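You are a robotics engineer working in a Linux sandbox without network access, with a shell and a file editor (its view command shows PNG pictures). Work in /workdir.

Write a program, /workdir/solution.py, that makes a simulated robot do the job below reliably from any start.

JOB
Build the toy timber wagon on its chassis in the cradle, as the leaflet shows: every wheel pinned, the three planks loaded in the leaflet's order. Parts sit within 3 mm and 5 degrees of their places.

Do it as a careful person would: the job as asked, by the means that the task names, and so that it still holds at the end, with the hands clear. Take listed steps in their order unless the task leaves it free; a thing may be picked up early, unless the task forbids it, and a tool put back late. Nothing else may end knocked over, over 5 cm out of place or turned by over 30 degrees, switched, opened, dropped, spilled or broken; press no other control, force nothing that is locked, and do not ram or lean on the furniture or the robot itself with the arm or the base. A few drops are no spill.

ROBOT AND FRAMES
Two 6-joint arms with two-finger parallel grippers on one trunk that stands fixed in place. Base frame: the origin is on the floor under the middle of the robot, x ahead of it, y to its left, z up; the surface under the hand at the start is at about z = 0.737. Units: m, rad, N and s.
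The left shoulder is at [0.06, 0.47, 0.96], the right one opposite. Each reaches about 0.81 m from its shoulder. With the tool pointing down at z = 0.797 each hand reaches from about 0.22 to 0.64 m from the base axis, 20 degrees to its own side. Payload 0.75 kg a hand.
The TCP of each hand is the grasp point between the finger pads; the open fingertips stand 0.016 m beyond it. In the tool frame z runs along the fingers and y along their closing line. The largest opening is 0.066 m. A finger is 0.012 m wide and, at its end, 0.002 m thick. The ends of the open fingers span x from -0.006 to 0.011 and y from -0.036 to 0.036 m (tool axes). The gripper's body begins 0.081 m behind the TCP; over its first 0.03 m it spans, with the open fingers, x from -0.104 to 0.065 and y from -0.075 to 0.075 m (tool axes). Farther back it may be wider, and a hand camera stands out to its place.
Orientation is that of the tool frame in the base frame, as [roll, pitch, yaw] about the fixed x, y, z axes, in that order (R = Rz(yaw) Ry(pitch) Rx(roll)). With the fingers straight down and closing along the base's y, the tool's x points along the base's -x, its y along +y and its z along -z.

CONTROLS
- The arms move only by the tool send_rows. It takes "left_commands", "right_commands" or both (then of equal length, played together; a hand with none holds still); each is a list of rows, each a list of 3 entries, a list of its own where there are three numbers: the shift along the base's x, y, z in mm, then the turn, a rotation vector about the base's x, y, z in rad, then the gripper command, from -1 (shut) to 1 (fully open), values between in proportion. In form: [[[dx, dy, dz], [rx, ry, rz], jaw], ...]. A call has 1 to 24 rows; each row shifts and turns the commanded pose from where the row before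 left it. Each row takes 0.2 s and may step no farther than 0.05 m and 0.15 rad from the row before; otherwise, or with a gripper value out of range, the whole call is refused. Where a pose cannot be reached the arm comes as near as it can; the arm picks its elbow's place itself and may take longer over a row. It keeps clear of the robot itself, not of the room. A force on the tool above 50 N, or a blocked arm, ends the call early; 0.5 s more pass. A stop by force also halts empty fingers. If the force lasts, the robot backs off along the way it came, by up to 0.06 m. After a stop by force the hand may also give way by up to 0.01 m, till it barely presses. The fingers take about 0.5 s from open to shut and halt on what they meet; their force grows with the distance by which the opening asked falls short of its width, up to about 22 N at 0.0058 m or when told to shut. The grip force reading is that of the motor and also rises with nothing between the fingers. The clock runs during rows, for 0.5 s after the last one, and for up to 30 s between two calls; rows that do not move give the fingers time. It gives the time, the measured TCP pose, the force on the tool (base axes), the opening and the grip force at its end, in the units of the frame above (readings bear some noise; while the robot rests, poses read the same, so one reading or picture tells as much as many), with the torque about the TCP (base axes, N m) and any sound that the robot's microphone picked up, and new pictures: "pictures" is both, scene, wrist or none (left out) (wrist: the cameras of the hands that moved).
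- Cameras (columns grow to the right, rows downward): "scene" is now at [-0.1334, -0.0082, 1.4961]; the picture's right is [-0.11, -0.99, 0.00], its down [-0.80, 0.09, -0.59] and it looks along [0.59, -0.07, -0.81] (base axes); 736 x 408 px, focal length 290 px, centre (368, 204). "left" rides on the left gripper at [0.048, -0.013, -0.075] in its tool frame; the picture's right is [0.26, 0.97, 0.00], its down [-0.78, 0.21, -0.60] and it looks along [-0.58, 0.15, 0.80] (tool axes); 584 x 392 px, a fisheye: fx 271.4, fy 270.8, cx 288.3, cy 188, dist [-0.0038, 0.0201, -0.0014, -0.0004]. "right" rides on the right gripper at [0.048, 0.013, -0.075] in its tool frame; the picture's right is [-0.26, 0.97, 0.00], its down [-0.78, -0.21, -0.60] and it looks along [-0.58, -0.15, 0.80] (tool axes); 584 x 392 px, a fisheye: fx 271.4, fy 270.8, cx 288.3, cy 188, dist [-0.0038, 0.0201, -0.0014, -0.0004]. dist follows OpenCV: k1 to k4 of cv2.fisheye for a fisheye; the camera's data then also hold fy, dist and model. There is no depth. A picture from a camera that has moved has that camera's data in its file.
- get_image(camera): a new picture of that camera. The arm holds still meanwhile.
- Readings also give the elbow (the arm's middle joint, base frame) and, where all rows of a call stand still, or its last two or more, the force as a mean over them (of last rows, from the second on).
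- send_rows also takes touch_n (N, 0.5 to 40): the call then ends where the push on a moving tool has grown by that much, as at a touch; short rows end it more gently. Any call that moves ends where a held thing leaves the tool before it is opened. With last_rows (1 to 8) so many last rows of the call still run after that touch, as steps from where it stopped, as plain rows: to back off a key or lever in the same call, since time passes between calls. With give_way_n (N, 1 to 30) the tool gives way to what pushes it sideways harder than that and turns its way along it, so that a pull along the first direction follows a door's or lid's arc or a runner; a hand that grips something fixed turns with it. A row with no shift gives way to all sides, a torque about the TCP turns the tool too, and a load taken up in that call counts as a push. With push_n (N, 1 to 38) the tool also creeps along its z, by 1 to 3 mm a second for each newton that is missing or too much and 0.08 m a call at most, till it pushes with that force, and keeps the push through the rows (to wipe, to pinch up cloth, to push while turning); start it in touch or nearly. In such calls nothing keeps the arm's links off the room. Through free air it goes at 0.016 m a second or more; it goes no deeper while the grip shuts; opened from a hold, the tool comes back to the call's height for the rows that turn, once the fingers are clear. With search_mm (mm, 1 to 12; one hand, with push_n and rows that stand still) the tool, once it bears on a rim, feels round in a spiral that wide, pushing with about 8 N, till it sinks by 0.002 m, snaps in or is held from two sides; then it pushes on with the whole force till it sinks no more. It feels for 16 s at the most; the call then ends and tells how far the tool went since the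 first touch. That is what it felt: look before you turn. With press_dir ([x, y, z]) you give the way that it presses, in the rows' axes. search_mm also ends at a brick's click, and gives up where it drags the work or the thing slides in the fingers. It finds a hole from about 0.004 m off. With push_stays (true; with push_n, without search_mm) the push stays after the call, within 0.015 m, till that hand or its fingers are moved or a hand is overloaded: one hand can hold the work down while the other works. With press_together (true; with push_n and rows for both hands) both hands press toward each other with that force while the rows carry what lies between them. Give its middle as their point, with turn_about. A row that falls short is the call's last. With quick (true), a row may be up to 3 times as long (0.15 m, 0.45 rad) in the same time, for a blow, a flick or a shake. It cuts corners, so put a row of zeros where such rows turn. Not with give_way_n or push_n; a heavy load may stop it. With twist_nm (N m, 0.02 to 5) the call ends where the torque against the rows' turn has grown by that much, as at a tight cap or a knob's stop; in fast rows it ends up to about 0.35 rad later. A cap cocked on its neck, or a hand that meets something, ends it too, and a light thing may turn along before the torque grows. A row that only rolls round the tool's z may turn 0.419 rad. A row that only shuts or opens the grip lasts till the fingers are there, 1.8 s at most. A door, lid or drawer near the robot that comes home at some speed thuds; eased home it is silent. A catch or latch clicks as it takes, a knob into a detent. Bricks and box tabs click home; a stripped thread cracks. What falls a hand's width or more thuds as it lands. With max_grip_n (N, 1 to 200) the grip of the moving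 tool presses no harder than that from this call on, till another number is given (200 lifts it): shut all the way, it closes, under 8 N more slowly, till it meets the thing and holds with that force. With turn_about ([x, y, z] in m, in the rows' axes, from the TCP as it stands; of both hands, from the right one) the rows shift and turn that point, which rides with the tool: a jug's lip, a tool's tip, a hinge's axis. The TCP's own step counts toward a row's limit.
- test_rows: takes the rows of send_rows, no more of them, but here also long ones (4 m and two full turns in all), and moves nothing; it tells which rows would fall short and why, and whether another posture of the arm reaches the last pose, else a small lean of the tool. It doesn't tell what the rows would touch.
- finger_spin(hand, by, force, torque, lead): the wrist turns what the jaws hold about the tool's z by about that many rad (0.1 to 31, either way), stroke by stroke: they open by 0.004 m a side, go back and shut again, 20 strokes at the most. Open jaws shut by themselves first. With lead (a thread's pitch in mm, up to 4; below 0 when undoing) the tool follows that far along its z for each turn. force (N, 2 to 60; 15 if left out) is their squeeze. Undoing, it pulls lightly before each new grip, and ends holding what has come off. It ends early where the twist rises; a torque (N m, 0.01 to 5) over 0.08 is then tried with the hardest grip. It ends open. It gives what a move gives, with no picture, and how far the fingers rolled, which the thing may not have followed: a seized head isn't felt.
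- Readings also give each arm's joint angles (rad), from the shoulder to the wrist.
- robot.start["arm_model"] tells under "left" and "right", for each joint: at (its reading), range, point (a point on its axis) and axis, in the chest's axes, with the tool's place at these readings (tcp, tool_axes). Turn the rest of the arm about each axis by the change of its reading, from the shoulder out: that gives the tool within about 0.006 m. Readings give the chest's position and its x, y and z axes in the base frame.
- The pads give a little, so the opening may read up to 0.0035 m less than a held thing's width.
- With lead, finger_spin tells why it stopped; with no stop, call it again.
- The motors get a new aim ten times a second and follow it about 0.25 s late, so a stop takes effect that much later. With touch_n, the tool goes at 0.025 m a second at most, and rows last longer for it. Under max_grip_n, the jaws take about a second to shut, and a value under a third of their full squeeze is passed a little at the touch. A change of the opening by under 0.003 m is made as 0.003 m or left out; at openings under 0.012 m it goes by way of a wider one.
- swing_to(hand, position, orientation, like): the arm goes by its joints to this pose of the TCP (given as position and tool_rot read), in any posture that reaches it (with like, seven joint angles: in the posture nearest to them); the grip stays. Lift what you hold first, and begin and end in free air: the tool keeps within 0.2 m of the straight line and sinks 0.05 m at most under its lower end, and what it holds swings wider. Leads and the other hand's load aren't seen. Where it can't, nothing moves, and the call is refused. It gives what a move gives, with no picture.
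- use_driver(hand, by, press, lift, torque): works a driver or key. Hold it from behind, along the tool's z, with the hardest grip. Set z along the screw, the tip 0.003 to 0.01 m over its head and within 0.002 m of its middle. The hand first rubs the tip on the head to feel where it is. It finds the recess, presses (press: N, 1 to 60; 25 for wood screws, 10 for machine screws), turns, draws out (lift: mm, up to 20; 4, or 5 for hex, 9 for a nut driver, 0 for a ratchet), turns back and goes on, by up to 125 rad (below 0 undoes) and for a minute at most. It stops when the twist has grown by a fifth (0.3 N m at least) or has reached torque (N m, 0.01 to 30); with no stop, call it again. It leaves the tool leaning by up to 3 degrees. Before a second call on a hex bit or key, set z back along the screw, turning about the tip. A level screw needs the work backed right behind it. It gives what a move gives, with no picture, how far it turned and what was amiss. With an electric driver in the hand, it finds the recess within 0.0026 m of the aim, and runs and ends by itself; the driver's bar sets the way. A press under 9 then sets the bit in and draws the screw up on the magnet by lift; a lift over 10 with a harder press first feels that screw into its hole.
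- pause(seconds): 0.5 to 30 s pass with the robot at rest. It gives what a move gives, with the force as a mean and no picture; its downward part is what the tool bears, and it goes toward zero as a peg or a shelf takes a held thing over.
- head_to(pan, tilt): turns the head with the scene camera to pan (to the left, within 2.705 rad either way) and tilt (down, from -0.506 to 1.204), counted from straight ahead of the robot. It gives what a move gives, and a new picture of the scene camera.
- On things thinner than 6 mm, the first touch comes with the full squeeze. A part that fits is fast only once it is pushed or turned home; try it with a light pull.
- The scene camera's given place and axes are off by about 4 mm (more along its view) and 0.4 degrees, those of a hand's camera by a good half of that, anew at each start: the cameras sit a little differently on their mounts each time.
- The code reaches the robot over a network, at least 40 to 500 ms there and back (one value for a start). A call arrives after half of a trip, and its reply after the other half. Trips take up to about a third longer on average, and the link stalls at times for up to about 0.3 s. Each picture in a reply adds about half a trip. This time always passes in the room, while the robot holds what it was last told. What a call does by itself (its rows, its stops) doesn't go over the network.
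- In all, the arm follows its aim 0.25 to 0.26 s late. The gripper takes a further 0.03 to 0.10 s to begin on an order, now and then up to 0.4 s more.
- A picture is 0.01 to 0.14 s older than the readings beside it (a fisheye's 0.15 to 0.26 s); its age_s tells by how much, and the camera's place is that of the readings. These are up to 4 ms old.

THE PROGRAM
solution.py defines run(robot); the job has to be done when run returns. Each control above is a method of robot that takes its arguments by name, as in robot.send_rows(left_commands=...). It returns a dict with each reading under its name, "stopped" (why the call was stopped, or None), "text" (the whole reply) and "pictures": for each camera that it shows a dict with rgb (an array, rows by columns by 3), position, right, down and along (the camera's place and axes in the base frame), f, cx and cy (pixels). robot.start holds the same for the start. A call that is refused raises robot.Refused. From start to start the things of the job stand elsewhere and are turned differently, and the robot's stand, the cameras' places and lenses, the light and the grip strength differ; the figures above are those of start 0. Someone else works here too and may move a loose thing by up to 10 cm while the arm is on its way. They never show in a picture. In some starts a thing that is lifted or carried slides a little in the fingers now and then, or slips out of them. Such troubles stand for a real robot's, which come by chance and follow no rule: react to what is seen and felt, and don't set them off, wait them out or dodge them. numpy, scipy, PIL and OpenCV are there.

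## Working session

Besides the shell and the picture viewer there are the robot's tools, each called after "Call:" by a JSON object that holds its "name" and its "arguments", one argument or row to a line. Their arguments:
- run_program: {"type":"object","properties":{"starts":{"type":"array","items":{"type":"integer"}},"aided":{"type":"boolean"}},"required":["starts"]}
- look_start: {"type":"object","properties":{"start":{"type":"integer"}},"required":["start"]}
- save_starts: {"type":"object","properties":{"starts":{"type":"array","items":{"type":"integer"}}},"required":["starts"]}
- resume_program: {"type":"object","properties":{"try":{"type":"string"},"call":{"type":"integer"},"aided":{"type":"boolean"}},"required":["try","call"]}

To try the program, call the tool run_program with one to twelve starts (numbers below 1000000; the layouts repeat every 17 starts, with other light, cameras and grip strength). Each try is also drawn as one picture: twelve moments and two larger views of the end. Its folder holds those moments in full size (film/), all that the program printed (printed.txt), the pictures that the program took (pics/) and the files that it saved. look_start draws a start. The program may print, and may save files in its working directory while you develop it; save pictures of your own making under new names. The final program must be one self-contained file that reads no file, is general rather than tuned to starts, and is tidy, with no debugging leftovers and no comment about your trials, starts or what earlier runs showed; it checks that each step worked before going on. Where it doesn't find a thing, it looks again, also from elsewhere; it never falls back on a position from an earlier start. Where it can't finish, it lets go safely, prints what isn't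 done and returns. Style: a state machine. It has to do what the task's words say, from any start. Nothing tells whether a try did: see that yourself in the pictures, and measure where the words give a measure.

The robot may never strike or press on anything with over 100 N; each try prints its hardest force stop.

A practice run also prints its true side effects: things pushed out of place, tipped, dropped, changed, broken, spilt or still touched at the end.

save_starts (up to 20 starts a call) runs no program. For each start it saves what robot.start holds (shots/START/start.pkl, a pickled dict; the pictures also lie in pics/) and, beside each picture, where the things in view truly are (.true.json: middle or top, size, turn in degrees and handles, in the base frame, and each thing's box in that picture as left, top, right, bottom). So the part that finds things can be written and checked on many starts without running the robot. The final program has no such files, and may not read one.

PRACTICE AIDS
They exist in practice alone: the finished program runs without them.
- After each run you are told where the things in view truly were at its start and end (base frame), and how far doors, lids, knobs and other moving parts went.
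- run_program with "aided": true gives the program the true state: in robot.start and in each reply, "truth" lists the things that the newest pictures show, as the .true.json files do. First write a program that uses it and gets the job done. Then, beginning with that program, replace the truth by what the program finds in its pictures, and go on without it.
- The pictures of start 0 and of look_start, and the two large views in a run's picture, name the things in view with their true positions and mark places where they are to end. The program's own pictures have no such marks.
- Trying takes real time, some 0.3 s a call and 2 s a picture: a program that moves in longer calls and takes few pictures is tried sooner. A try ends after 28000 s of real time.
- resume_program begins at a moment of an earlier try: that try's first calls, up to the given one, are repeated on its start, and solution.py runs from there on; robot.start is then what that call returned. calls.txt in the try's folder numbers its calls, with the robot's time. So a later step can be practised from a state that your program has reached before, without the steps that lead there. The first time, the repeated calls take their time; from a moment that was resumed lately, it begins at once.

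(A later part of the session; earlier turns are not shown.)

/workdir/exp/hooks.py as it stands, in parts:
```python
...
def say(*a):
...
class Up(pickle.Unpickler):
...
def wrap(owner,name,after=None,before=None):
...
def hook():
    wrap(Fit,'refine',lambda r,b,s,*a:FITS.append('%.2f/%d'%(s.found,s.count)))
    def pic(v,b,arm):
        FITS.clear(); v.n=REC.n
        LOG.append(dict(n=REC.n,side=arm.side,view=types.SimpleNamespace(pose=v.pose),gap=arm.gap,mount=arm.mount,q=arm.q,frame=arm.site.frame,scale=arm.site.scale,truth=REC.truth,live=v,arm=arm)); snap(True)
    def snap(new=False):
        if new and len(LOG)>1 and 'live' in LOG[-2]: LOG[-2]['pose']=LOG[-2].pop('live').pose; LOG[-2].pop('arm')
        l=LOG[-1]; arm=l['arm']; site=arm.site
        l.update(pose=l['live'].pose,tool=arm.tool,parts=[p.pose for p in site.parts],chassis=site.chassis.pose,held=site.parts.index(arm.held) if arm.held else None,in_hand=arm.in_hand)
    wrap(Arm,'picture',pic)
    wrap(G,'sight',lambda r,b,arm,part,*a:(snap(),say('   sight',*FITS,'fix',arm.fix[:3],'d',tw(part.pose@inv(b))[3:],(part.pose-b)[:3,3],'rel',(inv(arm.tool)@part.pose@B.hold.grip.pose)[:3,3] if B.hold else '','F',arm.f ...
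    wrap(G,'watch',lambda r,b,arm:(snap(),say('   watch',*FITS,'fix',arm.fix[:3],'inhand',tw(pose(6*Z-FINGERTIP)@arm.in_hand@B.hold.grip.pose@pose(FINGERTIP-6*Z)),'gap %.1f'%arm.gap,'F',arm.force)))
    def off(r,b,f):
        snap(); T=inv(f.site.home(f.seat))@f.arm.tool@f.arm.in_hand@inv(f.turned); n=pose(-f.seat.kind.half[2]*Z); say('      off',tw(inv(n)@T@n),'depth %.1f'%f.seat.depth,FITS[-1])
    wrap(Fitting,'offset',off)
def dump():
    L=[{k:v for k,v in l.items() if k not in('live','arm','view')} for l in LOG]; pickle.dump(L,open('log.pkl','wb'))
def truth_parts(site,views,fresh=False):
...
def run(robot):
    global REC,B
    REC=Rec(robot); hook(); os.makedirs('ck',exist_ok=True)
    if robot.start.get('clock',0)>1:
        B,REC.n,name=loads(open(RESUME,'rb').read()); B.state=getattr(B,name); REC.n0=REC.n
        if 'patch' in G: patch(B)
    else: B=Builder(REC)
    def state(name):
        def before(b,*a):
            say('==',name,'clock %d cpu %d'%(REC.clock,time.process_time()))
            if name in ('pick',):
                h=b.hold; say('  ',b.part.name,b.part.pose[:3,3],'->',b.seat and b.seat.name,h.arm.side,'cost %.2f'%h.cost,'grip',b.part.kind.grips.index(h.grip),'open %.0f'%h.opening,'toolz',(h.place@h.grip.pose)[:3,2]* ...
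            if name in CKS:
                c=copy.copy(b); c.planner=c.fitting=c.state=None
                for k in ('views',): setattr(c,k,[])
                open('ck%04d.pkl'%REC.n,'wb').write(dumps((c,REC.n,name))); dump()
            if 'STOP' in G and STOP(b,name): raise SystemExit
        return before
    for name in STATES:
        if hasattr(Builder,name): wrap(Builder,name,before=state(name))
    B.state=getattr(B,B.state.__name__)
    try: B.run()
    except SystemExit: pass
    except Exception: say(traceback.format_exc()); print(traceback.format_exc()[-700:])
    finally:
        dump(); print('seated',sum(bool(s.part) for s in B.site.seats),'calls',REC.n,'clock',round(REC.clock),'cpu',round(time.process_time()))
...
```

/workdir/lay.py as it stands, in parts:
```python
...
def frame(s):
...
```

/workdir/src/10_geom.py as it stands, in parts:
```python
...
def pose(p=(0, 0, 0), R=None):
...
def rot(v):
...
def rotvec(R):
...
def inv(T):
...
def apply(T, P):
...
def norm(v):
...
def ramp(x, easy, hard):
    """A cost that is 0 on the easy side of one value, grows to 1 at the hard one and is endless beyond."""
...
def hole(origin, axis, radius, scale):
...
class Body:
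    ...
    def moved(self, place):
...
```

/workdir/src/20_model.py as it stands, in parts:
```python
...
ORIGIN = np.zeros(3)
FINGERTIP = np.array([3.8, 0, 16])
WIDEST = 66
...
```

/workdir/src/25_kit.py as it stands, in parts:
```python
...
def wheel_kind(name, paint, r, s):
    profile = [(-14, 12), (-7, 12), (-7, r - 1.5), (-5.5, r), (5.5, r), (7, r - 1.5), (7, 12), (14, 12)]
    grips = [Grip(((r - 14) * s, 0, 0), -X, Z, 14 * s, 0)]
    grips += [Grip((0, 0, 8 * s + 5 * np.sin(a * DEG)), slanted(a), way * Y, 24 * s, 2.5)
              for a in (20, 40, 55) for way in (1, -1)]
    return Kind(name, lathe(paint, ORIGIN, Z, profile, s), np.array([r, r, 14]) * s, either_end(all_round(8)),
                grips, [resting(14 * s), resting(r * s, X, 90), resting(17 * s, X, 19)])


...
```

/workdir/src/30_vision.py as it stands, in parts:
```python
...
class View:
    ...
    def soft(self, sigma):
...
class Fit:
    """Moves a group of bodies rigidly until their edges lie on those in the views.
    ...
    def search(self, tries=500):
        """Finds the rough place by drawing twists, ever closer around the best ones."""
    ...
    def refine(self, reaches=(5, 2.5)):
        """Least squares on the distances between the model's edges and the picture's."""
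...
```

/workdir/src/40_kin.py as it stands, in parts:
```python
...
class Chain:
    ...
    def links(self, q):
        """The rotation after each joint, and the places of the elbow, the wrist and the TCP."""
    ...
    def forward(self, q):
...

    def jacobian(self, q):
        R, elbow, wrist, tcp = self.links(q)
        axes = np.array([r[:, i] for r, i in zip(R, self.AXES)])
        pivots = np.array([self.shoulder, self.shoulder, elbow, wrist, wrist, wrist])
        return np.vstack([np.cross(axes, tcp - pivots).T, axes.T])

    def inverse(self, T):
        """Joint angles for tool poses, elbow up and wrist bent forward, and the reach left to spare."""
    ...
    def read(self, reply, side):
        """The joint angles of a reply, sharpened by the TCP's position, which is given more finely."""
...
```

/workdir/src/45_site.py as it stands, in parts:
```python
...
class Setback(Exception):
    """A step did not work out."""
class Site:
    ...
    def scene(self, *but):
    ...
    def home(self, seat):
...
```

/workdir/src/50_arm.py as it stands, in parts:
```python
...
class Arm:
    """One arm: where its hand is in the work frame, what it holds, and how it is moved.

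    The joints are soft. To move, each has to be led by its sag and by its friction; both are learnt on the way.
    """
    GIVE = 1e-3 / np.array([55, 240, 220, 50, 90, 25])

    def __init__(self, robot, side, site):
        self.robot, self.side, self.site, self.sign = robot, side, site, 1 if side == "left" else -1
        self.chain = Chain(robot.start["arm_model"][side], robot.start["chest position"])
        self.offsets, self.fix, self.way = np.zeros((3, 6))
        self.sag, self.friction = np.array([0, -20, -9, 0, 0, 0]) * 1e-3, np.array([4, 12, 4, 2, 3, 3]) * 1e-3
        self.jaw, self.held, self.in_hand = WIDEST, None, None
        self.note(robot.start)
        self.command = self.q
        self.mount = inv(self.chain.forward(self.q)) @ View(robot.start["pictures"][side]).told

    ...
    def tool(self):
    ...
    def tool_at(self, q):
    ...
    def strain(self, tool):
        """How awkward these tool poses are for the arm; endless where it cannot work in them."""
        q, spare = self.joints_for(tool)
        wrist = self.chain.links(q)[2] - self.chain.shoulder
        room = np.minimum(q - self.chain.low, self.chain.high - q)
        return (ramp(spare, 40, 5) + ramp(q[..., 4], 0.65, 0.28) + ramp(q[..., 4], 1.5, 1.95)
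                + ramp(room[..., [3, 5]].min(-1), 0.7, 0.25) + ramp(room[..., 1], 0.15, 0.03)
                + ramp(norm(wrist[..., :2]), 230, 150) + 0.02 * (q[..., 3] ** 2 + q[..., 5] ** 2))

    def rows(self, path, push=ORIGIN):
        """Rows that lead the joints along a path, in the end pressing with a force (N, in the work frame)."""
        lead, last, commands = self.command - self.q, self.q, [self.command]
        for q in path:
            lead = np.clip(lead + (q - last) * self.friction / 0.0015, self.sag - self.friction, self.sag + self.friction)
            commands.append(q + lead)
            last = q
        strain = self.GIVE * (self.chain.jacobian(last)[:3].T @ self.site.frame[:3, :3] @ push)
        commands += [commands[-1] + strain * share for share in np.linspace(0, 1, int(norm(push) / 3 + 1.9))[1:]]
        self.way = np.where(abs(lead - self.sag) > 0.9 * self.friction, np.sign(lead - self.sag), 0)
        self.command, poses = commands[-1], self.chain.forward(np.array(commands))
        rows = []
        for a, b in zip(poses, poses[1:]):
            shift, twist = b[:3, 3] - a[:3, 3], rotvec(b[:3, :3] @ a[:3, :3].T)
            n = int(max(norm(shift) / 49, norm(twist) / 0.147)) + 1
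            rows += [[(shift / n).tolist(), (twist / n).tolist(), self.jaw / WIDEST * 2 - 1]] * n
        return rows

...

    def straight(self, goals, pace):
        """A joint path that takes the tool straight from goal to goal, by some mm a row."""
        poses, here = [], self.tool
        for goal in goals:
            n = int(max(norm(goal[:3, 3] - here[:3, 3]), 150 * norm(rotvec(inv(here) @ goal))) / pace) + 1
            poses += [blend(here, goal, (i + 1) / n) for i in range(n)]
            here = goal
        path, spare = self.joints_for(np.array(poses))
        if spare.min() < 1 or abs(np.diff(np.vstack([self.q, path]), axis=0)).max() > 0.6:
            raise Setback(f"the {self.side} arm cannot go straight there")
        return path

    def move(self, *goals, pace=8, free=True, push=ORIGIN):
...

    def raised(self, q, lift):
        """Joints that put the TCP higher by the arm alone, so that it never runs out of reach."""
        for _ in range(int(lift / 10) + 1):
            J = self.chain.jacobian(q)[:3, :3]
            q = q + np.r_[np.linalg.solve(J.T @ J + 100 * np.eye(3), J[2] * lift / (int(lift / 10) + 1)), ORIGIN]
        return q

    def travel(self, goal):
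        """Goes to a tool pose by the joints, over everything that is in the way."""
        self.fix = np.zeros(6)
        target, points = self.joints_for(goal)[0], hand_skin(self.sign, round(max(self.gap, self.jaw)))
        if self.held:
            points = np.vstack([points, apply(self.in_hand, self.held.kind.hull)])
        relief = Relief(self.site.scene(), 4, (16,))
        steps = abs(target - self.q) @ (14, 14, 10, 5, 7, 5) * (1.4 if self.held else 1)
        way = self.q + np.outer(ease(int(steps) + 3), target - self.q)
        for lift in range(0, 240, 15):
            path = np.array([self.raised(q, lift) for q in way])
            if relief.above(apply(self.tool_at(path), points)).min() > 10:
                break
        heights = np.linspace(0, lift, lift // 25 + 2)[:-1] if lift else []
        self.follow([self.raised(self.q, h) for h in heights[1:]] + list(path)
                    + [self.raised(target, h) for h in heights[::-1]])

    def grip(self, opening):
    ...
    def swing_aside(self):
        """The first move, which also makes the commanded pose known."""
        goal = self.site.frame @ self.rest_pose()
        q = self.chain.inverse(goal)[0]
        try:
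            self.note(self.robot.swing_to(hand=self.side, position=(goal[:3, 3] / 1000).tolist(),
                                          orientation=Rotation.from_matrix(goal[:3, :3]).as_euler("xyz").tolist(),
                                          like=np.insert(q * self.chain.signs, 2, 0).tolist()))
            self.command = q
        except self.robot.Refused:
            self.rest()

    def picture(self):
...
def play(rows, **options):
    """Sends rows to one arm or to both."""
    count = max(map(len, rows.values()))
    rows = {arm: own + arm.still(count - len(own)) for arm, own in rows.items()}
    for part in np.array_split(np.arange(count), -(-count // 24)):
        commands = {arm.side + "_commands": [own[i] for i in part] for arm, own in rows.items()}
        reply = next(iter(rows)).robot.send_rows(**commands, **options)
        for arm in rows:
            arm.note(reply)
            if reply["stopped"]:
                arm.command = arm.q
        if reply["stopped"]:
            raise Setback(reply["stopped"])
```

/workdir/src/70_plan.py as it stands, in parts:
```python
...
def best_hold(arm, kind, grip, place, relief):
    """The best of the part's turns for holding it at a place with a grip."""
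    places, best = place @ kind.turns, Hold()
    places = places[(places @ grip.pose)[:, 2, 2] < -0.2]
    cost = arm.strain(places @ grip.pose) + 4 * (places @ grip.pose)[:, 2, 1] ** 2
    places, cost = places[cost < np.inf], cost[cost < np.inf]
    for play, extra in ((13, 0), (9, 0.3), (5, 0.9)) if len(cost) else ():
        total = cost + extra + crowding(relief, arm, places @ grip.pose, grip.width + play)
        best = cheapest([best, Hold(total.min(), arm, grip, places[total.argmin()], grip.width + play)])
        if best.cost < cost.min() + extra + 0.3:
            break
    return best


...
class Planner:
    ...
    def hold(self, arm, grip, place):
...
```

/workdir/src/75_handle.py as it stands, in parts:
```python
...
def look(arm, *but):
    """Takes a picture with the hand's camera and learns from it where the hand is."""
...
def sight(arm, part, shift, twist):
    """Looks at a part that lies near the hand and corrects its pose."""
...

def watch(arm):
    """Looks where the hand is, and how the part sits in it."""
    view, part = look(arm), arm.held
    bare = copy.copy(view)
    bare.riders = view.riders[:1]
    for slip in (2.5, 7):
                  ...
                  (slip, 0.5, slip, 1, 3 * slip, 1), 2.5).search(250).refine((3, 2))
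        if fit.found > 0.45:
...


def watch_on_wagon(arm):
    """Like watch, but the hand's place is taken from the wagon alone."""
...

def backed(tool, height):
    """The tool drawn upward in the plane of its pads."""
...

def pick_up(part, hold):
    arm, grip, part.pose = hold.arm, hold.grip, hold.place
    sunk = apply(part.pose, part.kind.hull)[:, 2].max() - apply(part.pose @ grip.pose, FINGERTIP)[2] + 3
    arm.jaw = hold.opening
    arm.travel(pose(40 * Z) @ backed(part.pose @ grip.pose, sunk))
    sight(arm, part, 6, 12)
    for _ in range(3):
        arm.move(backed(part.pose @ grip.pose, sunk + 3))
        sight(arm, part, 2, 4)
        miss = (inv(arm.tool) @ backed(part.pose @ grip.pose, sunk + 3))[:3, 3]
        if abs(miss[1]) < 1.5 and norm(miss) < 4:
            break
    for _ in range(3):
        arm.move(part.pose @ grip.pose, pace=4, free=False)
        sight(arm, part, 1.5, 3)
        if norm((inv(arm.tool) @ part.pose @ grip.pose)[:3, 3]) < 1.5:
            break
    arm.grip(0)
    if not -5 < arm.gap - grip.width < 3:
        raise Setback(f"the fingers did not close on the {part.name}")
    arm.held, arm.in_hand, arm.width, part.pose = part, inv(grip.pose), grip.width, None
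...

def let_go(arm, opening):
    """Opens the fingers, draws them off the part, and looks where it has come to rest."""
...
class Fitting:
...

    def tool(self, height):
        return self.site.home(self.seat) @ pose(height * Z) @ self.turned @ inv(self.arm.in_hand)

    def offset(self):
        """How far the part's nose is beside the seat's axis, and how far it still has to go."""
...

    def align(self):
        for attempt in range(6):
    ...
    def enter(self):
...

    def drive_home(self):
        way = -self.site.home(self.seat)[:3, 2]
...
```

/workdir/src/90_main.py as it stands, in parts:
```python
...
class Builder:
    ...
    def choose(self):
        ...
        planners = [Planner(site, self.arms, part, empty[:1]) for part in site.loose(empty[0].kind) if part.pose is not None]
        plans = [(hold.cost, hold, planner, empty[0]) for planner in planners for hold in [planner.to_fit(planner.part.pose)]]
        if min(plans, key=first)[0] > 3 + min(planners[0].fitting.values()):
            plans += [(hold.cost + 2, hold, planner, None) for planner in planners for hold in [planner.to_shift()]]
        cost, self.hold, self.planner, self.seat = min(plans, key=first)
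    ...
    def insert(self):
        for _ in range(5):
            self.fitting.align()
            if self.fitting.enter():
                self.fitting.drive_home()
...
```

```bash
cd /workdir
python3 - <<'E'
p='/workdir/src/40_kin.py'; s=open(p).read()
s=s.replace('''    def jacobian(self, q):
        R, elbow, wrist, tcp = self.links(q)
        axes = np.array([r[:, i] for r, i in zip(R, self.AXES)])
        pivots = np.array([self.shoulder, self.shoulder, elbow, wrist, wrist, wrist])
        return np.vstack([np.cross(axes, tcp - pivots).T, axes.T])
''','''    def jacobian(self, q, link=2):
        """How the joints move the elbow (0), the wrist (1) or the TCP (2)."""
        R, *points = self.links(q)
        axes = np.array([r[:, i] for r, i in zip(R, self.AXES)]) * (np.arange(6) < (2, 3, 6)[link])[:, None]
        pivots = np.array([self.shoulder] * 2 + [points[0]] + [points[1]] * 3)
        return np.vstack([np.cross(axes, points[link] - pivots).T, axes.T])
''')
open(p,'w').write(s)
p='/workdir/src/50_arm.py'; s=open(p).read()
s=s.replace('''    The joints are soft. To move, each has to be led by its sag and by its friction; both are learnt on the way.
    """
    GIVE = 1e-3 / np.array([55, 240, 220, 50, 90, 25])
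''','''    The joints are soft: to move, each has to be led by its sag and by its friction.
    """
    GIVE = 1e-3 / np.array([80, 240, 220, 70, 115, 25])
    WEIGHTS = (3.7, 5.2, 3.1)
    FRICTION, LOAD_FRICTION = np.array([4.9, 2.8, 5.4, 1.9, 1.2, 2.9]) * 1e-3, np.array([0, 0.52, 0.16, 0, 0.2, 0])
''')
s=s.replace('''        self.offsets, self.fix, self.way = np.zeros((3, 6))
        self.sag, self.friction = np.array([0, -20, -9, 0, 0, 0]) * 1e-3, np.array([4, 12, 4, 2, 3, 3]) * 1e-3
''','''        self.offsets, self.fix, self.trim = np.zeros(6), np.zeros(6), np.zeros(3)
''')
a=s.index("    def rows(self"); b=s.index("    def straight(self")
s=s[:a]+'''    def burden(self, q):
        """The sag of each joint under the arm's weight, and the lead that overcomes its friction."""
        sag = self.GIVE * sum(weight * self.chain.jacobian(q, link)[2] for link, weight in enumerate(self.WEIGHTS))
        return sag, self.FRICTION + self.LOAD_FRICTION * abs(sag)

    def rows(self, path, push=ORIGIN):
        """Rows that lead the joints along a path, in the end pressing with a force (N, in the work frame)."""
        sag, friction = self.burden(self.q)
        slack = np.clip((self.chain.inverse(pose(-self.trim) @ self.command)[0] - self.q - sag) / friction, -1, 1)
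        commands = []
        for last, q in zip([self.q, *path], path):
            (sag, friction), slack = self.burden(q), np.clip(slack + (q - last) / 0.0015, -1, 1)
            commands.append(q + sag + slack * friction)
        strain = self.GIVE * (self.chain.jacobian(path[-1])[:3].T @ self.site.frame[:3, :3] @ push)
        commands += [commands[-1] + strain * share for share in np.linspace(0, 1, int(norm(push) / 3 + 1.9))[1:]]
        rows = []
        for goal in pose(self.trim) @ self.chain.forward(np.array(commands)):
            twist = rotvec(goal[:3, :3] @ self.command[:3, :3].T)
            count = int(max(norm((goal - self.command)[:3, 3]) / 49, norm(twist) / 0.147)) + 1
            for left in range(count, 0, -1):
                shift, step = np.round((goal - self.command)[:3, 3] / left, 1), np.round(twist / count, 4)
                self.command = pose(self.command[:3, 3] + shift, rot(step) @ self.command[:3, :3])
                rows.append([shift.tolist(), step.tolist(), self.jaw / WIDEST * 2 - 1])
        return rows

    def still(self, count):
        return [[[0, 0, 0], [0, 0, 0], self.jaw / WIDEST * 2 - 1]] * count

    def follow(self, path, free=True, push=ORIGIN):
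        """Moves along a joint path. What a free move falls short by is partly made up for in the next."""
        play({self: self.rows(path, push) + self.still(1)})
        if free:
            miss = (self.chain.forward(path[-1]) - self.chain.forward(self.q))[:3, 3]
            self.trim = np.clip(0.9 * self.trim + 0.35 * miss, -5, 5)

'''+s[b:]
s=s.replace("        self.command = self.q\n        self.mount = inv(self.chain.forward(self.q)) @","        self.command = self.chain.forward(self.q)\n        self.mount = inv(self.command) @")
s=s.replace("            self.command = q\n","            self.command = goal\n").replace("arm.command = arm.q","arm.command = arm.chain.forward(arm.q)")
s=s.replace("steps = abs(target - self.q) @ (14, 14, 10, 5, 7, 5) * (1.4 if self.held else 1)","steps = norm((target - self.q) * (17, 15, 11, 8, 9, 8)) * (1.3 if self.held else 1)")
s=s.replace("ramp(spare, 40, 5)","2 * ramp(spare, 75, 10)")
open(p,'w').write(s)

p='/workdir/src/75_handle.py'; s=open(p).read()
a=s.index("def watch(arm"); b=s.index("def watch_on_wagon")
s=s[:a]+'''def watch(arm, doubt=0.12):
    """Looks where the hand is, and whether the part has slid in it. A new pose has to fit better by some margin."""
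    view, held = look(arm), arm.held.moved(None)
    bare, held.pose = copy.copy(view), arm.tool @ arm.in_hand
    bare.riders = view.riders[:1]

    def fit(slip):
        spread = (slip, min(slip, 0.4), slip, min(slip, 1), 3 * slip, min(slip, 1))
        return Fit([bare], [held], arm.site.scene(), arm.tool @ pose(FINGERTIP - 6 * Z), spread, 2.5)

    best = unmoved = fit(0.01).refine((2,))
    for slip in (2, 7):
        slid = fit(slip).search(250).refine((3, 2))
        if slid.found > best.found + doubt:
            best = slid
        if best.found > 0.6:
            break
    if best.found < 0.4:
        raise Setback(f"the {held.name} does not show in the fingers")
    if best is not unmoved:
        arm.in_hand = inv(arm.tool) @ best.motion @ held.pose
    return view


'''+s[b:]
a=s.index("def pick_up"); b=s.index("def let_go")
s=s[:a]+'''def pick_up(part, hold):
    arm, grip, part.pose = hold.arm, hold.grip, hold.place
    sunk = apply(part.pose, part.kind.hull)[:, 2].max() - apply(part.pose @ grip.pose, FINGERTIP)[2] + 3
    arm.jaw = hold.opening
    arm.travel(pose(18 * Z) @ backed(part.pose @ grip.pose, sunk))
    sight(arm, part, 6, 12)
    play = (hold.opening - grip.width) / 2
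    arm.reach(backed(part.pose @ grip.pose, sunk), (5, 0.5 * play, 5))
    sight(arm, part, 2, 4)
    arm.reach(part.pose @ grip.pose, (3, 0.7 * play, 2), free=False)
    seen = (inv(arm.tool) @ part.pose @ grip.pose)[:3, 3] * (1, 0, 1)
    arm.grip(0)
    if not -5 < arm.gap - grip.width < 3:
        raise Setback(f"the fingers did not close on the {part.name}")
    arm.held, arm.in_hand, arm.width, part.pose = part, pose(seen) @ inv(grip.pose), grip.width, None
    arm.move(pose(25 * Z) @ arm.tool, pace=5, free=False)
    watch(arm, -0.03)


'''+s[b:]
a=s.index("    def align(self"); b=s.index("    def drive_home")
s=s[:a]+'''    def enter(self, circle):
        """Lines the part up and lets its nose feel for the hole. Tells whether it went in."""
        arm, depth = self.arm, self.seat.depth
        arm.reach(self.tool(depth + 3), (1.8, 1.3, 1.8))
        steps = np.linspace(0, 1, 10 if circle else 5)
        arm.move(*[self.tool(depth + 1 - 6 * t, circle * np.sin(np.pi * t ** 1.5) * (rot(9 * t * Z) @ X)) for t in steps],
                 free=False)
        watch_on_wagon(arm)
        aside, height = self.offset()
        if aside < 1.5 and depth - 3.5 < height:
            arm.move(self.tool(height - 7), pace=2, free=False)
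            watch_on_wagon(arm)
            aside, height = self.offset()
        return aside < 2.5 and height < depth - 3.5

'''+s[b:]
s=s.replace('''    def tool(self, height):
        return self.site.home(self.seat) @ pose(height * Z) @''','''    def tool(self, height, aside=ORIGIN):
        return self.site.home(self.seat) @ pose(height * Z + aside) @''')
open(p,'w').write(s)
p='/workdir/src/50_arm.py'; s=open(p).read()
s=s.replace('''    def raised(self''','''    def reach(self, goal, tolerance, free=True):
        """Moves to a pose, and again while it misses by more than the tolerance along the tool's axes."""
        for _ in range(3):
            self.move(goal, pace=5, free=free)
            if (abs((inv(self.tool) @ goal)[:3, 3]) < tolerance).all():
                break

    def raised(self''')
open(p,'w').write(s)
p='/workdir/src/90_main.py'; s=open(p).read()
s=s.replace('''        for _ in range(5):
            self.fitting.align()
            if self.fitting.enter():''','''        for circle in (0, 1, 1.5, 1.5, 2, 2):
            if self.fitting.enter(circle):''')
s=s.replace("plans = [(hold.cost, hold,","plans = [(hold.cost + norm((planner.part.pose - empty[0].place)[:3, 3]) / 200, hold,")
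s=s.replace("(hold.cost + 2, hold","(hold.cost + 3, hold").replace("> 3 + min(","> 4 + min(")
open(p,'w').write(s)
p='/workdir/src/70_plan.py'; s=open(p).read()
s=s.replace('''    cost = arm.strain(places @ grip.pose) + 4 * (places @ grip.pose)[:, 2, 1] ** 2
''','''    tools = places @ grip.pose
    cost = arm.strain(tools) + 4 * tools[:, 2, 1] ** 2 + 0.6 * tools[:, 2, 0] ** 2
''')
open(p,'w').write(s)
p='/workdir/src/25_kit.py'; s=open(p).read()
s=s.replace("((r - 14) * s, 0, 0)","(0.62 * r * s, 0, 0)")
open(p,'w').write(s)
p='/workdir/exp/hooks.py'; s=open(p).read()
s=s.replace("lambda r,b,arm:(snap()","lambda r,b,arm,*a:(snap()")
s=s.replace("    wrap(Fitting,'offset',off)\n","    wrap(Fitting,'offset',off)\n    wrap(Arm,'follow',lambda r,b,a,path,*x,**k:say('         mv',len(path),'miss',(a.tool-a.tool_at(path[-1]))[:3,3],'trim',a.trim,'F',a.force))\n")
s=s.replace("; os.makedirs('ck',exist_ok=True)","")
open(p,'w').write(s)
E
python3 t13.py 6 | cut -c1-150 && ./mk.sh "find_parts=truth_parts"
```

```text
===== 6
linchpin       [ -67. -132.] -> (array([-130.,  -46.,    5.]), array([-0.7,  0.7,  0. ])) right 0.82 0.79 g 27 play 13 13 [-0. -0. -1.] [-0.  0. -1.] 
bolster        [-64. 132.] -> (array([-130.,   50.,   10.]), array([0., 0., 1.])) left 0.55 0.51 g 0 play 13 13 [ 0.  0. -1.] [ 0.  0. -1.] 1.0s
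small wheel    [ -96. -198.] -> front right wheel right 0.88 0.87 g 0 play 13 13 [-0. -0. -1.] [ 0.9 -0.  -0.5] 0.7s
small wheel    [-96. 198.] -> front left wheel left 0.77 0.76 g 0 play 13 13 [-0. -0. -1.] [ 0.9 -0.  -0.5] 0.3s
large wheel    [   0. -198.] -> rear right wheel right 0.62 0.62 g 0 play 13 13 [-0. -0. -1.] [ 0.6 -0.  -0.8] 0.6s
large wheel    [  0. 198.] -> rear left wheel left 0.36 0.35 g 0 play 13 13 [-0. -0. -1.] [ 0.6  0.  -0.8] 0.3s
linchpin       [-130.  -46.] -> rear right linchpin right 0.77 0.47 g 4 play 13 13 [ 0.4 -0.4 -0.8] [ 0.3  0.8 -0.6] 1.3s
linchpin       [-170.  -79.] -> front right linchpin right 1.05 0.75 g 4 play 13 13 [-0.4  0.4 -0.8] [ 0.   0.8 -0.6] 0.9s
linchpin       [ 121. -138.] -> (array([-82., 122.,   5.]), array([0.7, 0.7, 0. ])) right 2.45 1.86 g 19 play 13 13 [ 0.3  0.4 -0.9] [ 0.4  0.4 -0.9] 
linchpin       [-82. 122.] -> rear left linchpin left 0.81 0.41 g 3 play 13 13 [-0.5 -0.5 -0.8] [-0.  -0.8 -0.6] 0.6s
linchpin       [-125. -360.] -> (array([-82., 122.,   5.]), array([-0.7, -0.7,  0. ])) right 3.60 1.62 g 4 play 9 13 [ 0.5  0.3 -0.8] [ 0.4  0.4 -0.8]
linchpin       [-82. 122.] -> front left linchpin left 0.89 0.47 g 4 play 13 13 [ 0.4  0.4 -0.8] [-0.  -0.8 -0.6] 0.4s
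bolster        [-130.   50.] -> rear bolster left 2.19 0.88 g 26 play 13 13 [-0.  -0.8 -0.6] [-0.  -0.8 -0.6] 0.6s
bolster        [-117. -108.] -> front bolster right 0.66 0.21 g 12 play 13 13 [ 0.5  0.  -0.9] [ 0.   0.5 -0.9] 0.3s
stake          [  19. -328.] -> rear left stake right 1.71 1.08 g 8 play 13 13 [-0.1  0.8 -0.6] [ 0.4  0.7 -0.6] 1.2s
stake          [ -24. -328.] -> rear right stake right 1.10 0.58 g 7 play 13 13 [-0.4  0.6 -0.7] [ 0.4  0.6 -0.7] 0.9s
stake          [ -68. -328.] -> front left stake right 0.41 0.15 g 2 play 13 13 [ 0.2  0.5 -0.9] [ 0.3  0.4 -0.9] 0.6s
stake          [-111. -328.] -> front right stake right 0.23 0.14 g 1 play 13 13 [ 0.2 -0.2 -1. ] [ 0.2  0.2 -1. ] 0.3s
dark plank     [-48. 280.] -> dark plank left 2.25 1.92 g 13 play 13 13 [-0.5  0.  -0.9] [ 0.5  0.  -0.9] 0.3s
pale plank     [-48. 355.] -> pale plank left 1.63 1.30 g 13 play 13 13 [-0.5  0.  -0.9] [ 0.5  0.  -0.9] 0.3s
reddish plank  [103. 260.] -> reddish plank left 1.44 0.82 g 19 play 13 13 [-0.  -0.6 -0.8] [ 0.6  0.  -0.8] 0.3s
```

Call:
{"name": "run_program", "arguments": {
  "starts": [6,4,14],
  "aided": true
}}

```text
start 6: the program ran to its end; ended at 689 s after 270 calls; force stops 0; side effects: none; picture: runs/012_start6/film.png
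truly, at the start (base frame, m): small wheel middle [0.373, 0.23, 0.781], turned 6.0 degrees; linchpin middle [0.618, -0.09, 0.758], turned 150.0 degrees; small wheel middle [0.413, -0.163, 0.781], turned 6.0 degrees; linchpin middle [0.321, -0.047, 0.758], turned 50.0 degrees; large wheel middle [0.469, 0.24, 0.789], turned 6.0 degrees; linchpin middle [0.41, -0.323, 0.758], turned -62.0 degrees; large wheel middle [0.509, -0.154, 0.789], turned 6.0 degrees; linchpin middle [0.444, -0.09, 0.758], turned -59.0 degrees; wagon bolster middle [0.412, 0.168, 0.762], turned 36.0 degrees; wagon bolster middle [0.383, -0.076, 0.762], turned 6.0 degrees; wagon stake middle [0.412, -0.294, 0.792], turned -84.0 degrees; wagon stake middle [0.455, -0.29, 0.792], turned -84.0 degrees; wagon stake middle [0.498, -0.286, 0.792], turned -84.0 degrees; wagon stake middle [0.541, -0.281, 0.792], turned -84.0 degrees; dark toy plank middle [0.413, 0.316, 0.766], turned -84.0 degrees; pale toy plank middle [0.405, 0.391, 0.766], turned -84.0 degrees
truly, at the end (base frame, m): small wheel middle [0.452, 0.092, 0.783], turned -175.0 degrees; linchpin middle [0.582, 0.124, 0.796], turned 6.0 degrees; small wheel middle [0.462, -0.017, 0.783], turned 5.0 degrees; linchpin middle [0.464, -0.038, 0.788], turned 144.0 degrees; large wheel middle [0.583, 0.103, 0.79], turned 5.0 degrees; linchpin middle [0.475, 0.152, 0.758], turned 125.0 degrees; large wheel middle [0.593, -0.005, 0.79], turned 5.0 degrees; linchpin middle [0.595, -0.026, 0.796], turned -171.0 degrees; wagon bolster middle [0.36, 0.078, 0.762], turned -85.0 degrees; wagon bolster middle [0.388, -0.079, 0.762], turned 5.0 degrees; wagon stake middle [0.416, -0.297, 0.792], turned -84.0 degrees; wagon stake middle [0.459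, -0.292, 0.792], turned -84.0 degrees; wagon stake middle [0.503, -0.288, 0.792], turned -84.0 degrees; wagon stake middle [0.546, -0.284, 0.792], turned -84.0 degrees; dark toy plank middle [0.419, 0.314, 0.766], turned -84.0 degrees; pale toy plank middle [0.411, 0.389, 0.766], turned -84.0 degrees
Traceback (most recent call last):
  File "solution.py", line 1672, in run
    try: B.run()
         ~~~~~^^
  File "solution.py", line 1493, in run
    self.state = self.state()
                 ~~~~~~~~~~^^
  File "solution.py", line 1606, in g
    r=f(*a,**k)
  File "solution.py", line 1537, in pick
    pick_up(self.part, self.hold)
    ~~~~~~~^^^^^^^^^^^^^^^^^^^^^^
  File "solution.py", line 1394, in pick_up
    sight(arm, part, 6, 12)
    ~~~~~^^^^^^^^^^^^^^^^^^
  File "solution.py", line 1606, in g
    r=f(*a,**k)
  File "solution.py", line 1349, in sight
    raise Setback(f"the {part.name} is not where it was")
<run_path>.Setback: the linchpin is not where it was

seated 7 calls 270 clock 688 cpu 42

start 4: the program ran to its end; ended at 239 s after 120 calls; force stops 0; side effects: wagon wheel2 is still touched; picture: runs/012_start4/film.png
truly, at the start (base frame, m): small wheel middle [0.406, 0.127, 0.773], turned -14.0 degrees; linchpin middle [0.26, -0.458, 0.749], turned -171.0 degrees; small wheel middle [0.31, -0.266, 0.773], turned -14.0 degrees; linchpin middle [0.435, -0.361, 0.749], turned 150.0 degrees; large wheel middle [0.502, 0.104, 0.781], turned -14.0 degrees; linchpin middle [0.478, -0.269, 0.749], turned -170.0 degrees; large wheel middle [0.406, -0.29, 0.781], turned -14.0 degrees; linchpin middle [0.261, -0.424, 0.749], turned -130.0 degrees; wagon bolster middle [0.334, -0.002, 0.753], turned -104.0 degrees; wagon bolster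 middle [0.293, -0.033, 0.753], turned 84.0 degrees; wagon stake middle [0.264, -0.392, 0.784], turned -104.0 degrees; wagon stake middle [0.307, -0.403, 0.784], turned -104.0 degrees; wagon stake middle [0.35, -0.414, 0.784], turned -104.0 degrees; wagon stake middle [0.393, -0.424, 0.784], turned -104.0 degrees; dark toy plank middle [0.474, 0.197, 0.757], turned -104.0 degrees; pale toy plank middle [0.493, 0.272, 0.757], turned -104.0 degrees
truly, at the end (base frame, m): small wheel middle [0.434, -0.037, 0.774], turned -14.0 degrees; linchpin middle [0.266, -0.463, 0.749], turned -172.0 degrees; small wheel middle [0.408, -0.146, 0.774], turned 166.0 degrees; linchpin middle [0.437, -0.367, 0.749], turned 150.0 degrees; large wheel middle [0.505, 0.098, 0.806], turned -143.0 degrees; linchpin middle [0.485, -0.275, 0.749], turned -171.0 degrees; large wheel middle [0.539, -0.176, 0.782], turned -13.0 degrees; linchpin middle [0.266, -0.428, 0.749], turned -130.0 degrees; wagon bolster middle [0.338, -0.008, 0.753], turned -104.0 degrees; wagon bolster middle [0.297, -0.039, 0.753], turned 84.0 degrees; wagon stake middle [0.266, -0.398, 0.784], turned -104.0 degrees; wagon stake middle [0.31, -0.409, 0.784], turned -104.0 degrees; wagon stake middle [0.353, -0.42, 0.784], turned -104.0 degrees; wagon stake middle [0.396, -0.43, 0.784], turned -104.0 degrees; dark toy plank middle [0.479, 0.191, 0.757], turned -104.0 degrees; pale toy plank middle [0.497, 0.266, 0.757], turned -104.0 degrees
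Traceback (most recent call last):
  File "solution.py", line 1672, in run
    try: B.run()
         ~~~~~^^
  File "solution.py", line 1493, in run
    self.state = self.state()
                 ~~~~~~~~~~^^
  File "solution.py", line 1606, in g
    r=f(*a,**k)
  File "solution.py", line 1546, in put_aside
    put_down(self.planner.to_put_down(self.hold.arm, self.present_grip()))
    ~~~~~~~~^^^^^^^^^^^^^^^^^^^^^^^^^^^^^^^^^^^^^^^^^^^^^^^^^^^^^^^^^^^^^^
  File "solution.py", line 1419, in put_down
    arm.travel(pose(30 * Z) @ hold.place @ inv(arm.in_hand))
    ^^^^^^^^^^
AttributeError: 'NoneType' object has no attribute 'travel'

seated 3 calls 120 clock 239 cpu 20

start 14: the program ran to its end; ended at 126 s after 50 calls; force stops 0; side effects: none; picture: runs/012_start14/film.png
truly, at the start (base frame, m): small wheel middle [0.394, 0.161, 0.774], turned -3.0 degrees; linchpin middle [0.471, -0.281, 0.75], turned -19.0 degrees; small wheel middle [0.371, -0.238, 0.774], turned -3.0 degrees; linchpin middle [0.544, -0.183, 0.75], turned 6.0 degrees; large wheel middle [0.492, 0.156, 0.782], turned -169.0 degrees; linchpin middle [0.479, -0.412, 0.75], turned -10.0 degrees; large wheel middle [0.469, -0.244, 0.782], turned -169.0 degrees; wagon bolster middle [0.435, -0.167, 0.755], turned -11.0 degrees; wagon bolster middle [0.322, -0.044, 0.755], turned -150.0 degrees; wagon stake middle [0.349, -0.369, 0.785], turned -93.0 degrees; wagon stake middle [0.393, -0.372, 0.785], turned -93.0 degrees; wagon stake middle [0.437, -0.374, 0.785], turned -93.0 degrees; wagon stake middle [0.481, -0.377, 0.785], turned -93.0 degrees; dark toy plank middle [0.448, 0.241, 0.759], turned -93.0 degrees; pale toy plank middle [0.452, 0.317, 0.759], turned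 -93.0 degrees; reddish toy plank middle [0.6, 0.213, 0.759], turned -3.0 degrees
truly, at the end (base frame, m): small wheel middle [0.394, 0.161, 0.774], turned -3.0 degrees; small wheel middle [0.372, -0.238, 0.774], turned -3.0 degrees; linchpin middle [0.355, -0.131, 0.75], turned -93.0 degrees; large wheel middle [0.492, 0.156, 0.782], turned -154.0 degrees; large wheel middle [0.469, -0.244, 0.782], turned -154.0 degrees; wagon bolster middle [0.436, -0.167, 0.755], turned -11.0 degrees; wagon bolster middle [0.323, -0.044, 0.755], turned -150.0 degrees; wagon stake middle [0.35, -0.369, 0.785], turned -93.0 degrees; wagon stake middle [0.393, -0.372, 0.785], turned -93.0 degrees; wagon stake middle [0.437, -0.374, 0.785], turned -93.0 degrees; wagon stake middle [0.481, -0.377, 0.785], turned -93.0 degrees; dark toy plank middle [0.448, 0.241, 0.759], turned -93.0 degrees; pale toy plank middle [0.452, 0.318, 0.759], turned -93.0 degrees; reddish toy plank middle [0.6, 0.213, 0.759], turned -3.0 degrees; wagon jig board middle [0.466, -0.043, 0.769], turned -93.0 degrees; wagon chassis middle [0.495, -0.045, 0.793], turned -93.0 degrees
Traceback (most recent call last):
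  File "solution.py", line 1672, in run
    try: B.run()
         ~~~~~^^
  File "solution.py", line 1493, in run
    self.state = self.state()
                 ~~~~~~~~~~^^
  File "solution.py", line 1606, in g
    r=f(*a,**k)
  File "solution.py", line 1537, in pick
    pick_up(self.part, self.hold)
    ~~~~~~~^^^^^^^^^^^^^^^^^^^^^^
  File "solution.py", line 1394, in pick_up
    sight(arm, part, 6, 12)
    ~~~~~^^^^^^^^^^^^^^^^^^
  File "solution.py", line 1606, in g
    r=f(*a,**k)
  File "solution.py", line 1349, in sight
    raise Setback(f"the {part.name} is not where it was")
<run_path>.Setback: the bolster is not where it was

seated 0 calls 50 clock 125 cpu 14
```

```bash
cd /workdir; grep -v "sight\|truth" runs/012_start6/dev.txt | awk '$1>=84' | sed 's/fix \[[^]]*\]//; s/trim \[[^]]*\]//; s/  */ /g' | cut -c1-150 | awk '$1<=108 || $1>=160' | head -190
```

```text
84 watch 0.81/365 0.53/71 0.60/77 0.56/79 inhand [-0.7 -0. 1.3 0.4 2.3 -0.4] gap 12.5 F [ 0.6 -3. 0.4]
84 off [ 0.2 -0.1 -0.1 -0.1 0.2 -0.2] depth 44.8 0.82/171
84 == release clock 222 cpu 18
86 mv 8 miss [-0.5 1.4 0.6] F [ 0.7 2.8 -2.1]
87 == choose clock 227 cpu 18
87 == pick clock 227 cpu 18
87 small wheel [-96.4 197.7 28.9] -> front left wheel left cost 0.71 grip 0 open 26 toolz [ -0.3 -0. -10. ]
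89 mv 39 miss [ 0.1 -2.1 1.4] F [0.7 0.1 0.9]
90 mv 20 miss [-1.1 1.1 -1.8] F [-0.6 0.7 0.8]
92 mv 4 miss [ 0.7 0.4 -0.3] F [-0.3 0. 0.6]
94 mv 3 miss [ 0.7 -0.1 1. ] F [ 1.2 -0.2 1.8]
96 mv 6 miss [-0.5 0.2 -0. ] F [ 1. 0.3 -2.1]
97 watch 0.89/346 0.72/114 0.67/93 inhand [0.6 0. 1. 0. 0. 0. ] gap 12.5 F [ 1. 0.3 -2.1]
97 == carry clock 254 cpu 19
98 mv 16 miss [-1.3 0.4 -1.3] F [-2.3 2.9 -0.6]
99 watch 0.85/466 0.86/137 0.89/141 inhand [0.6 0. 1. 0. 0. 0. ] gap 12.5 F [-2.3 2.9 -0.6]
99 == insert clock 260 cpu 19
100 mv 5 miss [-0.6 -0.2 -1.1] F [-0.8 0.4 0.1]
101 mv 5 miss [ 0.1 -0.5 -0.4] F [-1.6 3.7 0.3]
102 watch 0.77/375 0.93/135 0.93/135 inhand [0.6 0. 1. 0. 0. 0. ] gap 12.5 F [-1.6 3.7 0.3]
102 off [ 0.3 0.2 39.3 0. 0. 0. ] depth 44.8 0.93/288
103 mv 14 miss [ 0.8 -1.1 0.2] F [-3. 6.4 1.1]
104 watch 0.82/433 0.89/124 0.90/115 inhand [0.6 0. 1. 0. 0. 0. ] gap 12.5 F [-3. 6.4 1.1]
104 off [ 0.3 0.1 -0.3 0.4 0.4 0.1] depth 44.8 0.92/393
104 == release clock 270 cpu 20
106 mv 8 miss [ 0.6 -0.5 2.4] F [ 0.9 -1.2 -2.1]
107 == choose clock 276 cpu 20
107 == pick clock 276 cpu 21
107 large wheel [ 0. -197.7 36.4] -> rear right wheel right cost 2.24 grip 0 open 26 toolz [ 1. -0. -9.9]
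161 mv 30 miss [ 1.5 -0.2 2.6] F [2. 0.4 0.9]
163 mv 34 miss [-0.1 0.5 -1.6] F [-1.3 -2.2 1. ]
165 mv 4 miss [-1.2 -1.1 -2.3] F [-1.9 -2.3 1.5]
167 mv 2 miss [-0.5 1.3 1. ] F [-2.6 -2.7 2.6]
169 mv 6 miss [1. 1.1 0.8] F [ 2.1 2.9 -1.8]
170 watch 0.81/499 0.39/17 0.64/36 inhand [ 0.7 -0.2 1.4 0.6 -0.8 0.7] gap 9.3 F [ 2.1 2.9 -1.8]
170 == carry clock 422 cpu 28
172 mv 35 miss [ 1. 0.3 -0.2] F [-3.4 -1.2 1.3]
173 watch 0.84/656 0.95/51 0.97/56 inhand [ 0.7 -0.2 1.4 0.6 -0.8 0.7] gap 9.3 F [-3.4 -1.2 1.3]
173 == insert clock 432 cpu 28
174 mv 6 miss [ 0.3 -0.3 0.5] F [-1.6 -0.6 1. ]
175 mv 5 miss [ 0.5 -0.5 -0.1] F [-3.8 -2.1 1.5]
176 watch 0.81/668 0.91/38 0.93/40 inhand [ 0.7 -0.2 1.4 0.6 -0.8 0.7] gap 9.3 F [-3.8 -2.1 1.5]
176 off [ 1. -0.6 12.3 0.5 0.6 0. ] depth 19.3 0.76/430
177 mv 5 miss [-0. -1. -3.1] F [2.9 1.2 2.2]
178 watch 0.74/533 0.97/34 1.00/35 inhand [ 0.7 -0.2 1.4 0.6 -0.8 0.7] gap 9.3 F [2.9 1.2 2.2]
178 off [ 0.1 -1. -2. -0.4 0. -0.2] depth 19.3 0.76/374
178 == release clock 441 cpu 29
180 mv 8 miss [0.7 0.2 1. ] F [ 3.9 1.8 -1.6]
181 == choose clock 447 cpu 29
181 == pick clock 447 cpu 31
181 linchpin [-170.1 -80.4 5.4] -> front right linchpin right cost 0.93 grip 3 open 24 toolz [-4.4 4.6 -7.7]
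184 mv 36 miss [-0.6 -0.3 0. ] F [-2.2 -1.8 0.7]
186 mv 5 miss [ 0.2 0.3 -0. ] F [-2.6 -2.5 1.4]
188 mv 2 miss [-0.7 1.1 0.5] F [-0.3 -1.3 2.5]
190 mv 6 miss [ 0.6 1. -0. ] F [ 2.8 2.1 -1.2]
191 watch 0.91/286 1.00/29 1.00/29 inhand [ 1.3 -0. -0.1 -0. 1.3 -0. ] gap 9.0 F [ 2.8 2.1 -1.2]
191 == carry clock 473 cpu 31
193 mv 39 miss [1.2 0.9 0.5] F [-2.7 -1.4 0.6]
194 watch 0.83/608 0.64/30 0.89/42 inhand [ 1.7 -0.1 -0.6 0. -1.8 -0. ] gap 9.0 F [-2.7 -1.4 0.6]
194 == insert clock 485 cpu 32
195 mv 6 miss [0.2 0.6 0.7] F [1.5 0.3 1.8]
196 mv 5 miss [-0. -0.7 -0.6] F [-1.5 -1. 1.5]
197 watch 0.78/483 0.85/34 0.90/35 inhand [ 1.7 -0.1 -0.6 0. -1.8 -0. ] gap 9.0 F [-1.5 -1. 1.5]
197 off [-0.5 -0.2 13.8 -0.4 0.5 0.1] depth 19.3 0.76/372
198 mv 5 miss [-0.1 -0.8 -0.5] F [-1. 0.7 5.4]
199 watch 0.75/416 0.80/33 0.80/34 inhand [ 1.7 -0.1 -0.6 0. -1.8 -0. ] gap 9.0 F [-1. 0.7 5.4]
199 off [-0.6 -0.4 0.4 -0.2 0. -1. ] depth 19.3 0.72/311
199 == release clock 494 cpu 32
201 mv 8 miss [-0.8 -0.1 -0.7] F [ 2.6 0.9 -1.2]
202 == choose clock 500 cpu 32
202 == pick clock 500 cpu 34
202 linchpin [ 120.6 -138.3 5.1] -> None right cost 4.60 grip 21 open 24 toolz [ 4.3 5.6 -7.1]
204 mv 23 miss [ 0.3 -1. -1.8] F [-4. -1.7 0.7]
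206 mv 4 miss [-1.4 0.7 -0.9] F [-3.8 -1.2 1.4]
208 mv 2 miss [1.1 0.2 1.5] F [-1.6 -1. 0.8]
210 mv 6 miss [-0.1 0.8 -0.9] F [ 3.3 1.7 -2.7]
211 watch 0.80/157 0.96/89 0.98/86 inhand [ 1.3 -0.3 1.2 0.7 0.1 0.5] gap 9.3 F [ 3.3 1.7 -2.7]
211 == put_aside clock 521 cpu 35
213 mv 38 miss [-0.7 0.7 2. ] F [-2.7 -3.9 1.1]
214 watch 0.80/493 0.99/87 0.99/90 inhand [ 1.3 -0.3 1.2 0.7 0.1 0.5] gap 9.3 F [-2.7 -3.9 1.1]
215 mv 8 miss [ 0.2 0.2 -0.2] F [-1.3 -4. 2. ]
216 watch 0.76/315 0.96/84 0.99/90 inhand [ 1.3 -0.3 1.2 0.7 0.1 0.5] gap 9.3 F [-1.3 -4. 2. ]
217 mv 2 miss [-0.2 0.1 0.8] F [-1. -3.4 1.5]
219 mv 8 miss [-0. -2.6 -5.6] F [-0.4 -1.2 -2. ]
220 == choose clock 543 cpu 36
220 == pick clock 543 cpu 36
220 linchpin [-86.1 123.8 5.2] -> rear left linchpin left cost 0.82 grip 3 open 24 toolz [-4.6 -4.5 -7.6]
222 mv 39 miss [ 0.9 -0.4 0.9] F [-0.2 0.6 0.9]
224 mv 29 miss [ 1.3 -0.6 0.6] F [0. 0. 0.7]
226 mv 4 miss [ 0.3 -0.6 0.6] F [-1.8 0.5 0.5]
228 mv 3 miss [0.7 0. 0.6] F [-1.5 2.4 -0.4]
230 mv 5 miss [-1.5 0.6 -1.7] F [ 1.7 -1.7 -1.7]
231 watch 0.91/191 0.65/24 0.95/34 inhand [-0.6 0. 1.2 -0.6 -0.9 -0.7] gap 9.3 F [ 1.7 -1.7 -1.7]
231 == carry clock 572 cpu 37
233 mv 44 miss [-0.5 -0.4 -2. ] F [-3.5 1.3 0.8]
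234 watch 0.88/711 0.97/36 1.00/41 inhand [-0.6 0. 1.2 -0.6 -0.9 -0.7] gap 9.0 F [-3.5 1.3 0.8]
234 == insert clock 585 cpu 38
235 mv 5 miss [-0. -0.1 0. ] F [-3.8 0.7 1. ]
236 mv 5 miss [-0.4 0.6 -2. ] F [-1.6 0.2 0.8]
237 watch 0.83/642 1.00/30 1.00/30 inhand [-0.6 0. 1.2 -0.6 -0.9 -0.7] gap 9.0 F [-1.6 0.2 0.8]
237 off [-0.5 0.7 12.1 -0.4 0.4 0.3] depth 19.3 0.86/557
238 mv 5 miss [ 1. 0.3 -0.4] F [-2.5 3.4 2.9]
239 watch 0.85/616 1.00/27 1.00/27 inhand [-0.6 0. 1.2 -0.6 -0.9 -0.7] gap 9.0 F [-2.5 3.4 2.9]
239 off [ 0.8 -0.4 -1.4 0. 0.5 -0.3] depth 19.3 0.85/528
239 == release clock 594 cpu 38
241 mv 8 miss [-1. 0.4 1. ] F [ 3.7 -1. -1. ]
242 == choose clock 599 cpu 39
242 == pick clock 599 cpu 40
242 linchpin [-124.1 -359.9 5.1] -> None right cost 5.79 grip 9 open 20 toolz [ 6. 3.9 -7. ]
244 mv 28 miss [-0.9 0.3 -1.8] F [ 0.3 -0.6 1.5]
246 mv 31 miss [ 0.2 0.6 -1.4] F [-1.6 -0.3 0.2]
248 mv 4 miss [-0.5 0.2 0.1] F [-1.8 -0.2 1.3]
250 mv 2 miss [0.9 0.2 2.5] F [-2. -1.2 3.7]
252 mv 6 miss [ 0.1 -0.3 0.8] F [ 1.8 -0.3 -1.8]
253 watch 0.84/488 0.67/45 0.83/55 inhand [-2. 0. 1.3 0. -0.7 -0. ] gap 9.3 F [ 1.8 -0.3 -1.8]
253 == put_aside clock 629 cpu 40
257 mv 68 miss [ 0.8 -0.6 0.1] F [-2.3 -3.9 1. ]
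258 watch 0.73/334 1.00/66 1.00/67 inhand [-2. 0. 1.3 0. -0.7 -0. ] gap 9.3 F [-2.3 -3.9 1. ]
259 mv 7 miss [-0.3 -0.3 0.5] F [-1.1 -3.8 2.3]
260 watch 0.69/238 1.00/66 1.00/67 inhand [-2. 0. 1.3 0. -0.7 -0. ] gap 9.3 F [-1.1 -3.8 2.3]
261 mv 2 miss [-0. 0.4 0.7] F [-2.4 -4.4 2.1]
263 mv 8 miss [-0.5 -0.4 -1. ] F [ 1.5 2.4 -1.5]
264 == choose clock 663 cpu 41
264 == pick clock 663 cpu 42
264 linchpin [-79.5 120.7 5.3] -> front left linchpin left cost 1.51 grip 4 open 24 toolz [ 4.1 4.1 -8.2]
267 mv 42 miss [ 0.2 -0.3 1. ] F [0.1 0.1 1.3]
269 mv 33 miss [ 1.5 0.6 -0. ] F [0.2 1.9 0.4]
270 Traceback (most recent call last):
 File "solution.py", line 1672, in run
 try: B.run()
 ~~~~~^^
 File "solution.py", line 1493, in run
 self.state = self.state()
 ~~~~~~~~~~^^
 File "solution.py", line 1606, in g
 r=f(*a,**k)
 File "solution.py", line 1537, in pick
 pick_up(self.part, self.hold)
 ~~~~~~~^^^^^^^^^^^^^^^^^^^^^^
 File "solution.py", line 1394, in pick_up
 ~~~~~^^^^^^^^^^^^^^^^^^
 File "solution.py", line 1606, in g
 r=f(*a,**k)
 raise Setback(f"the {part.name} is not where it was")
<run_path>.Setback: the linchpin is not where it was
```

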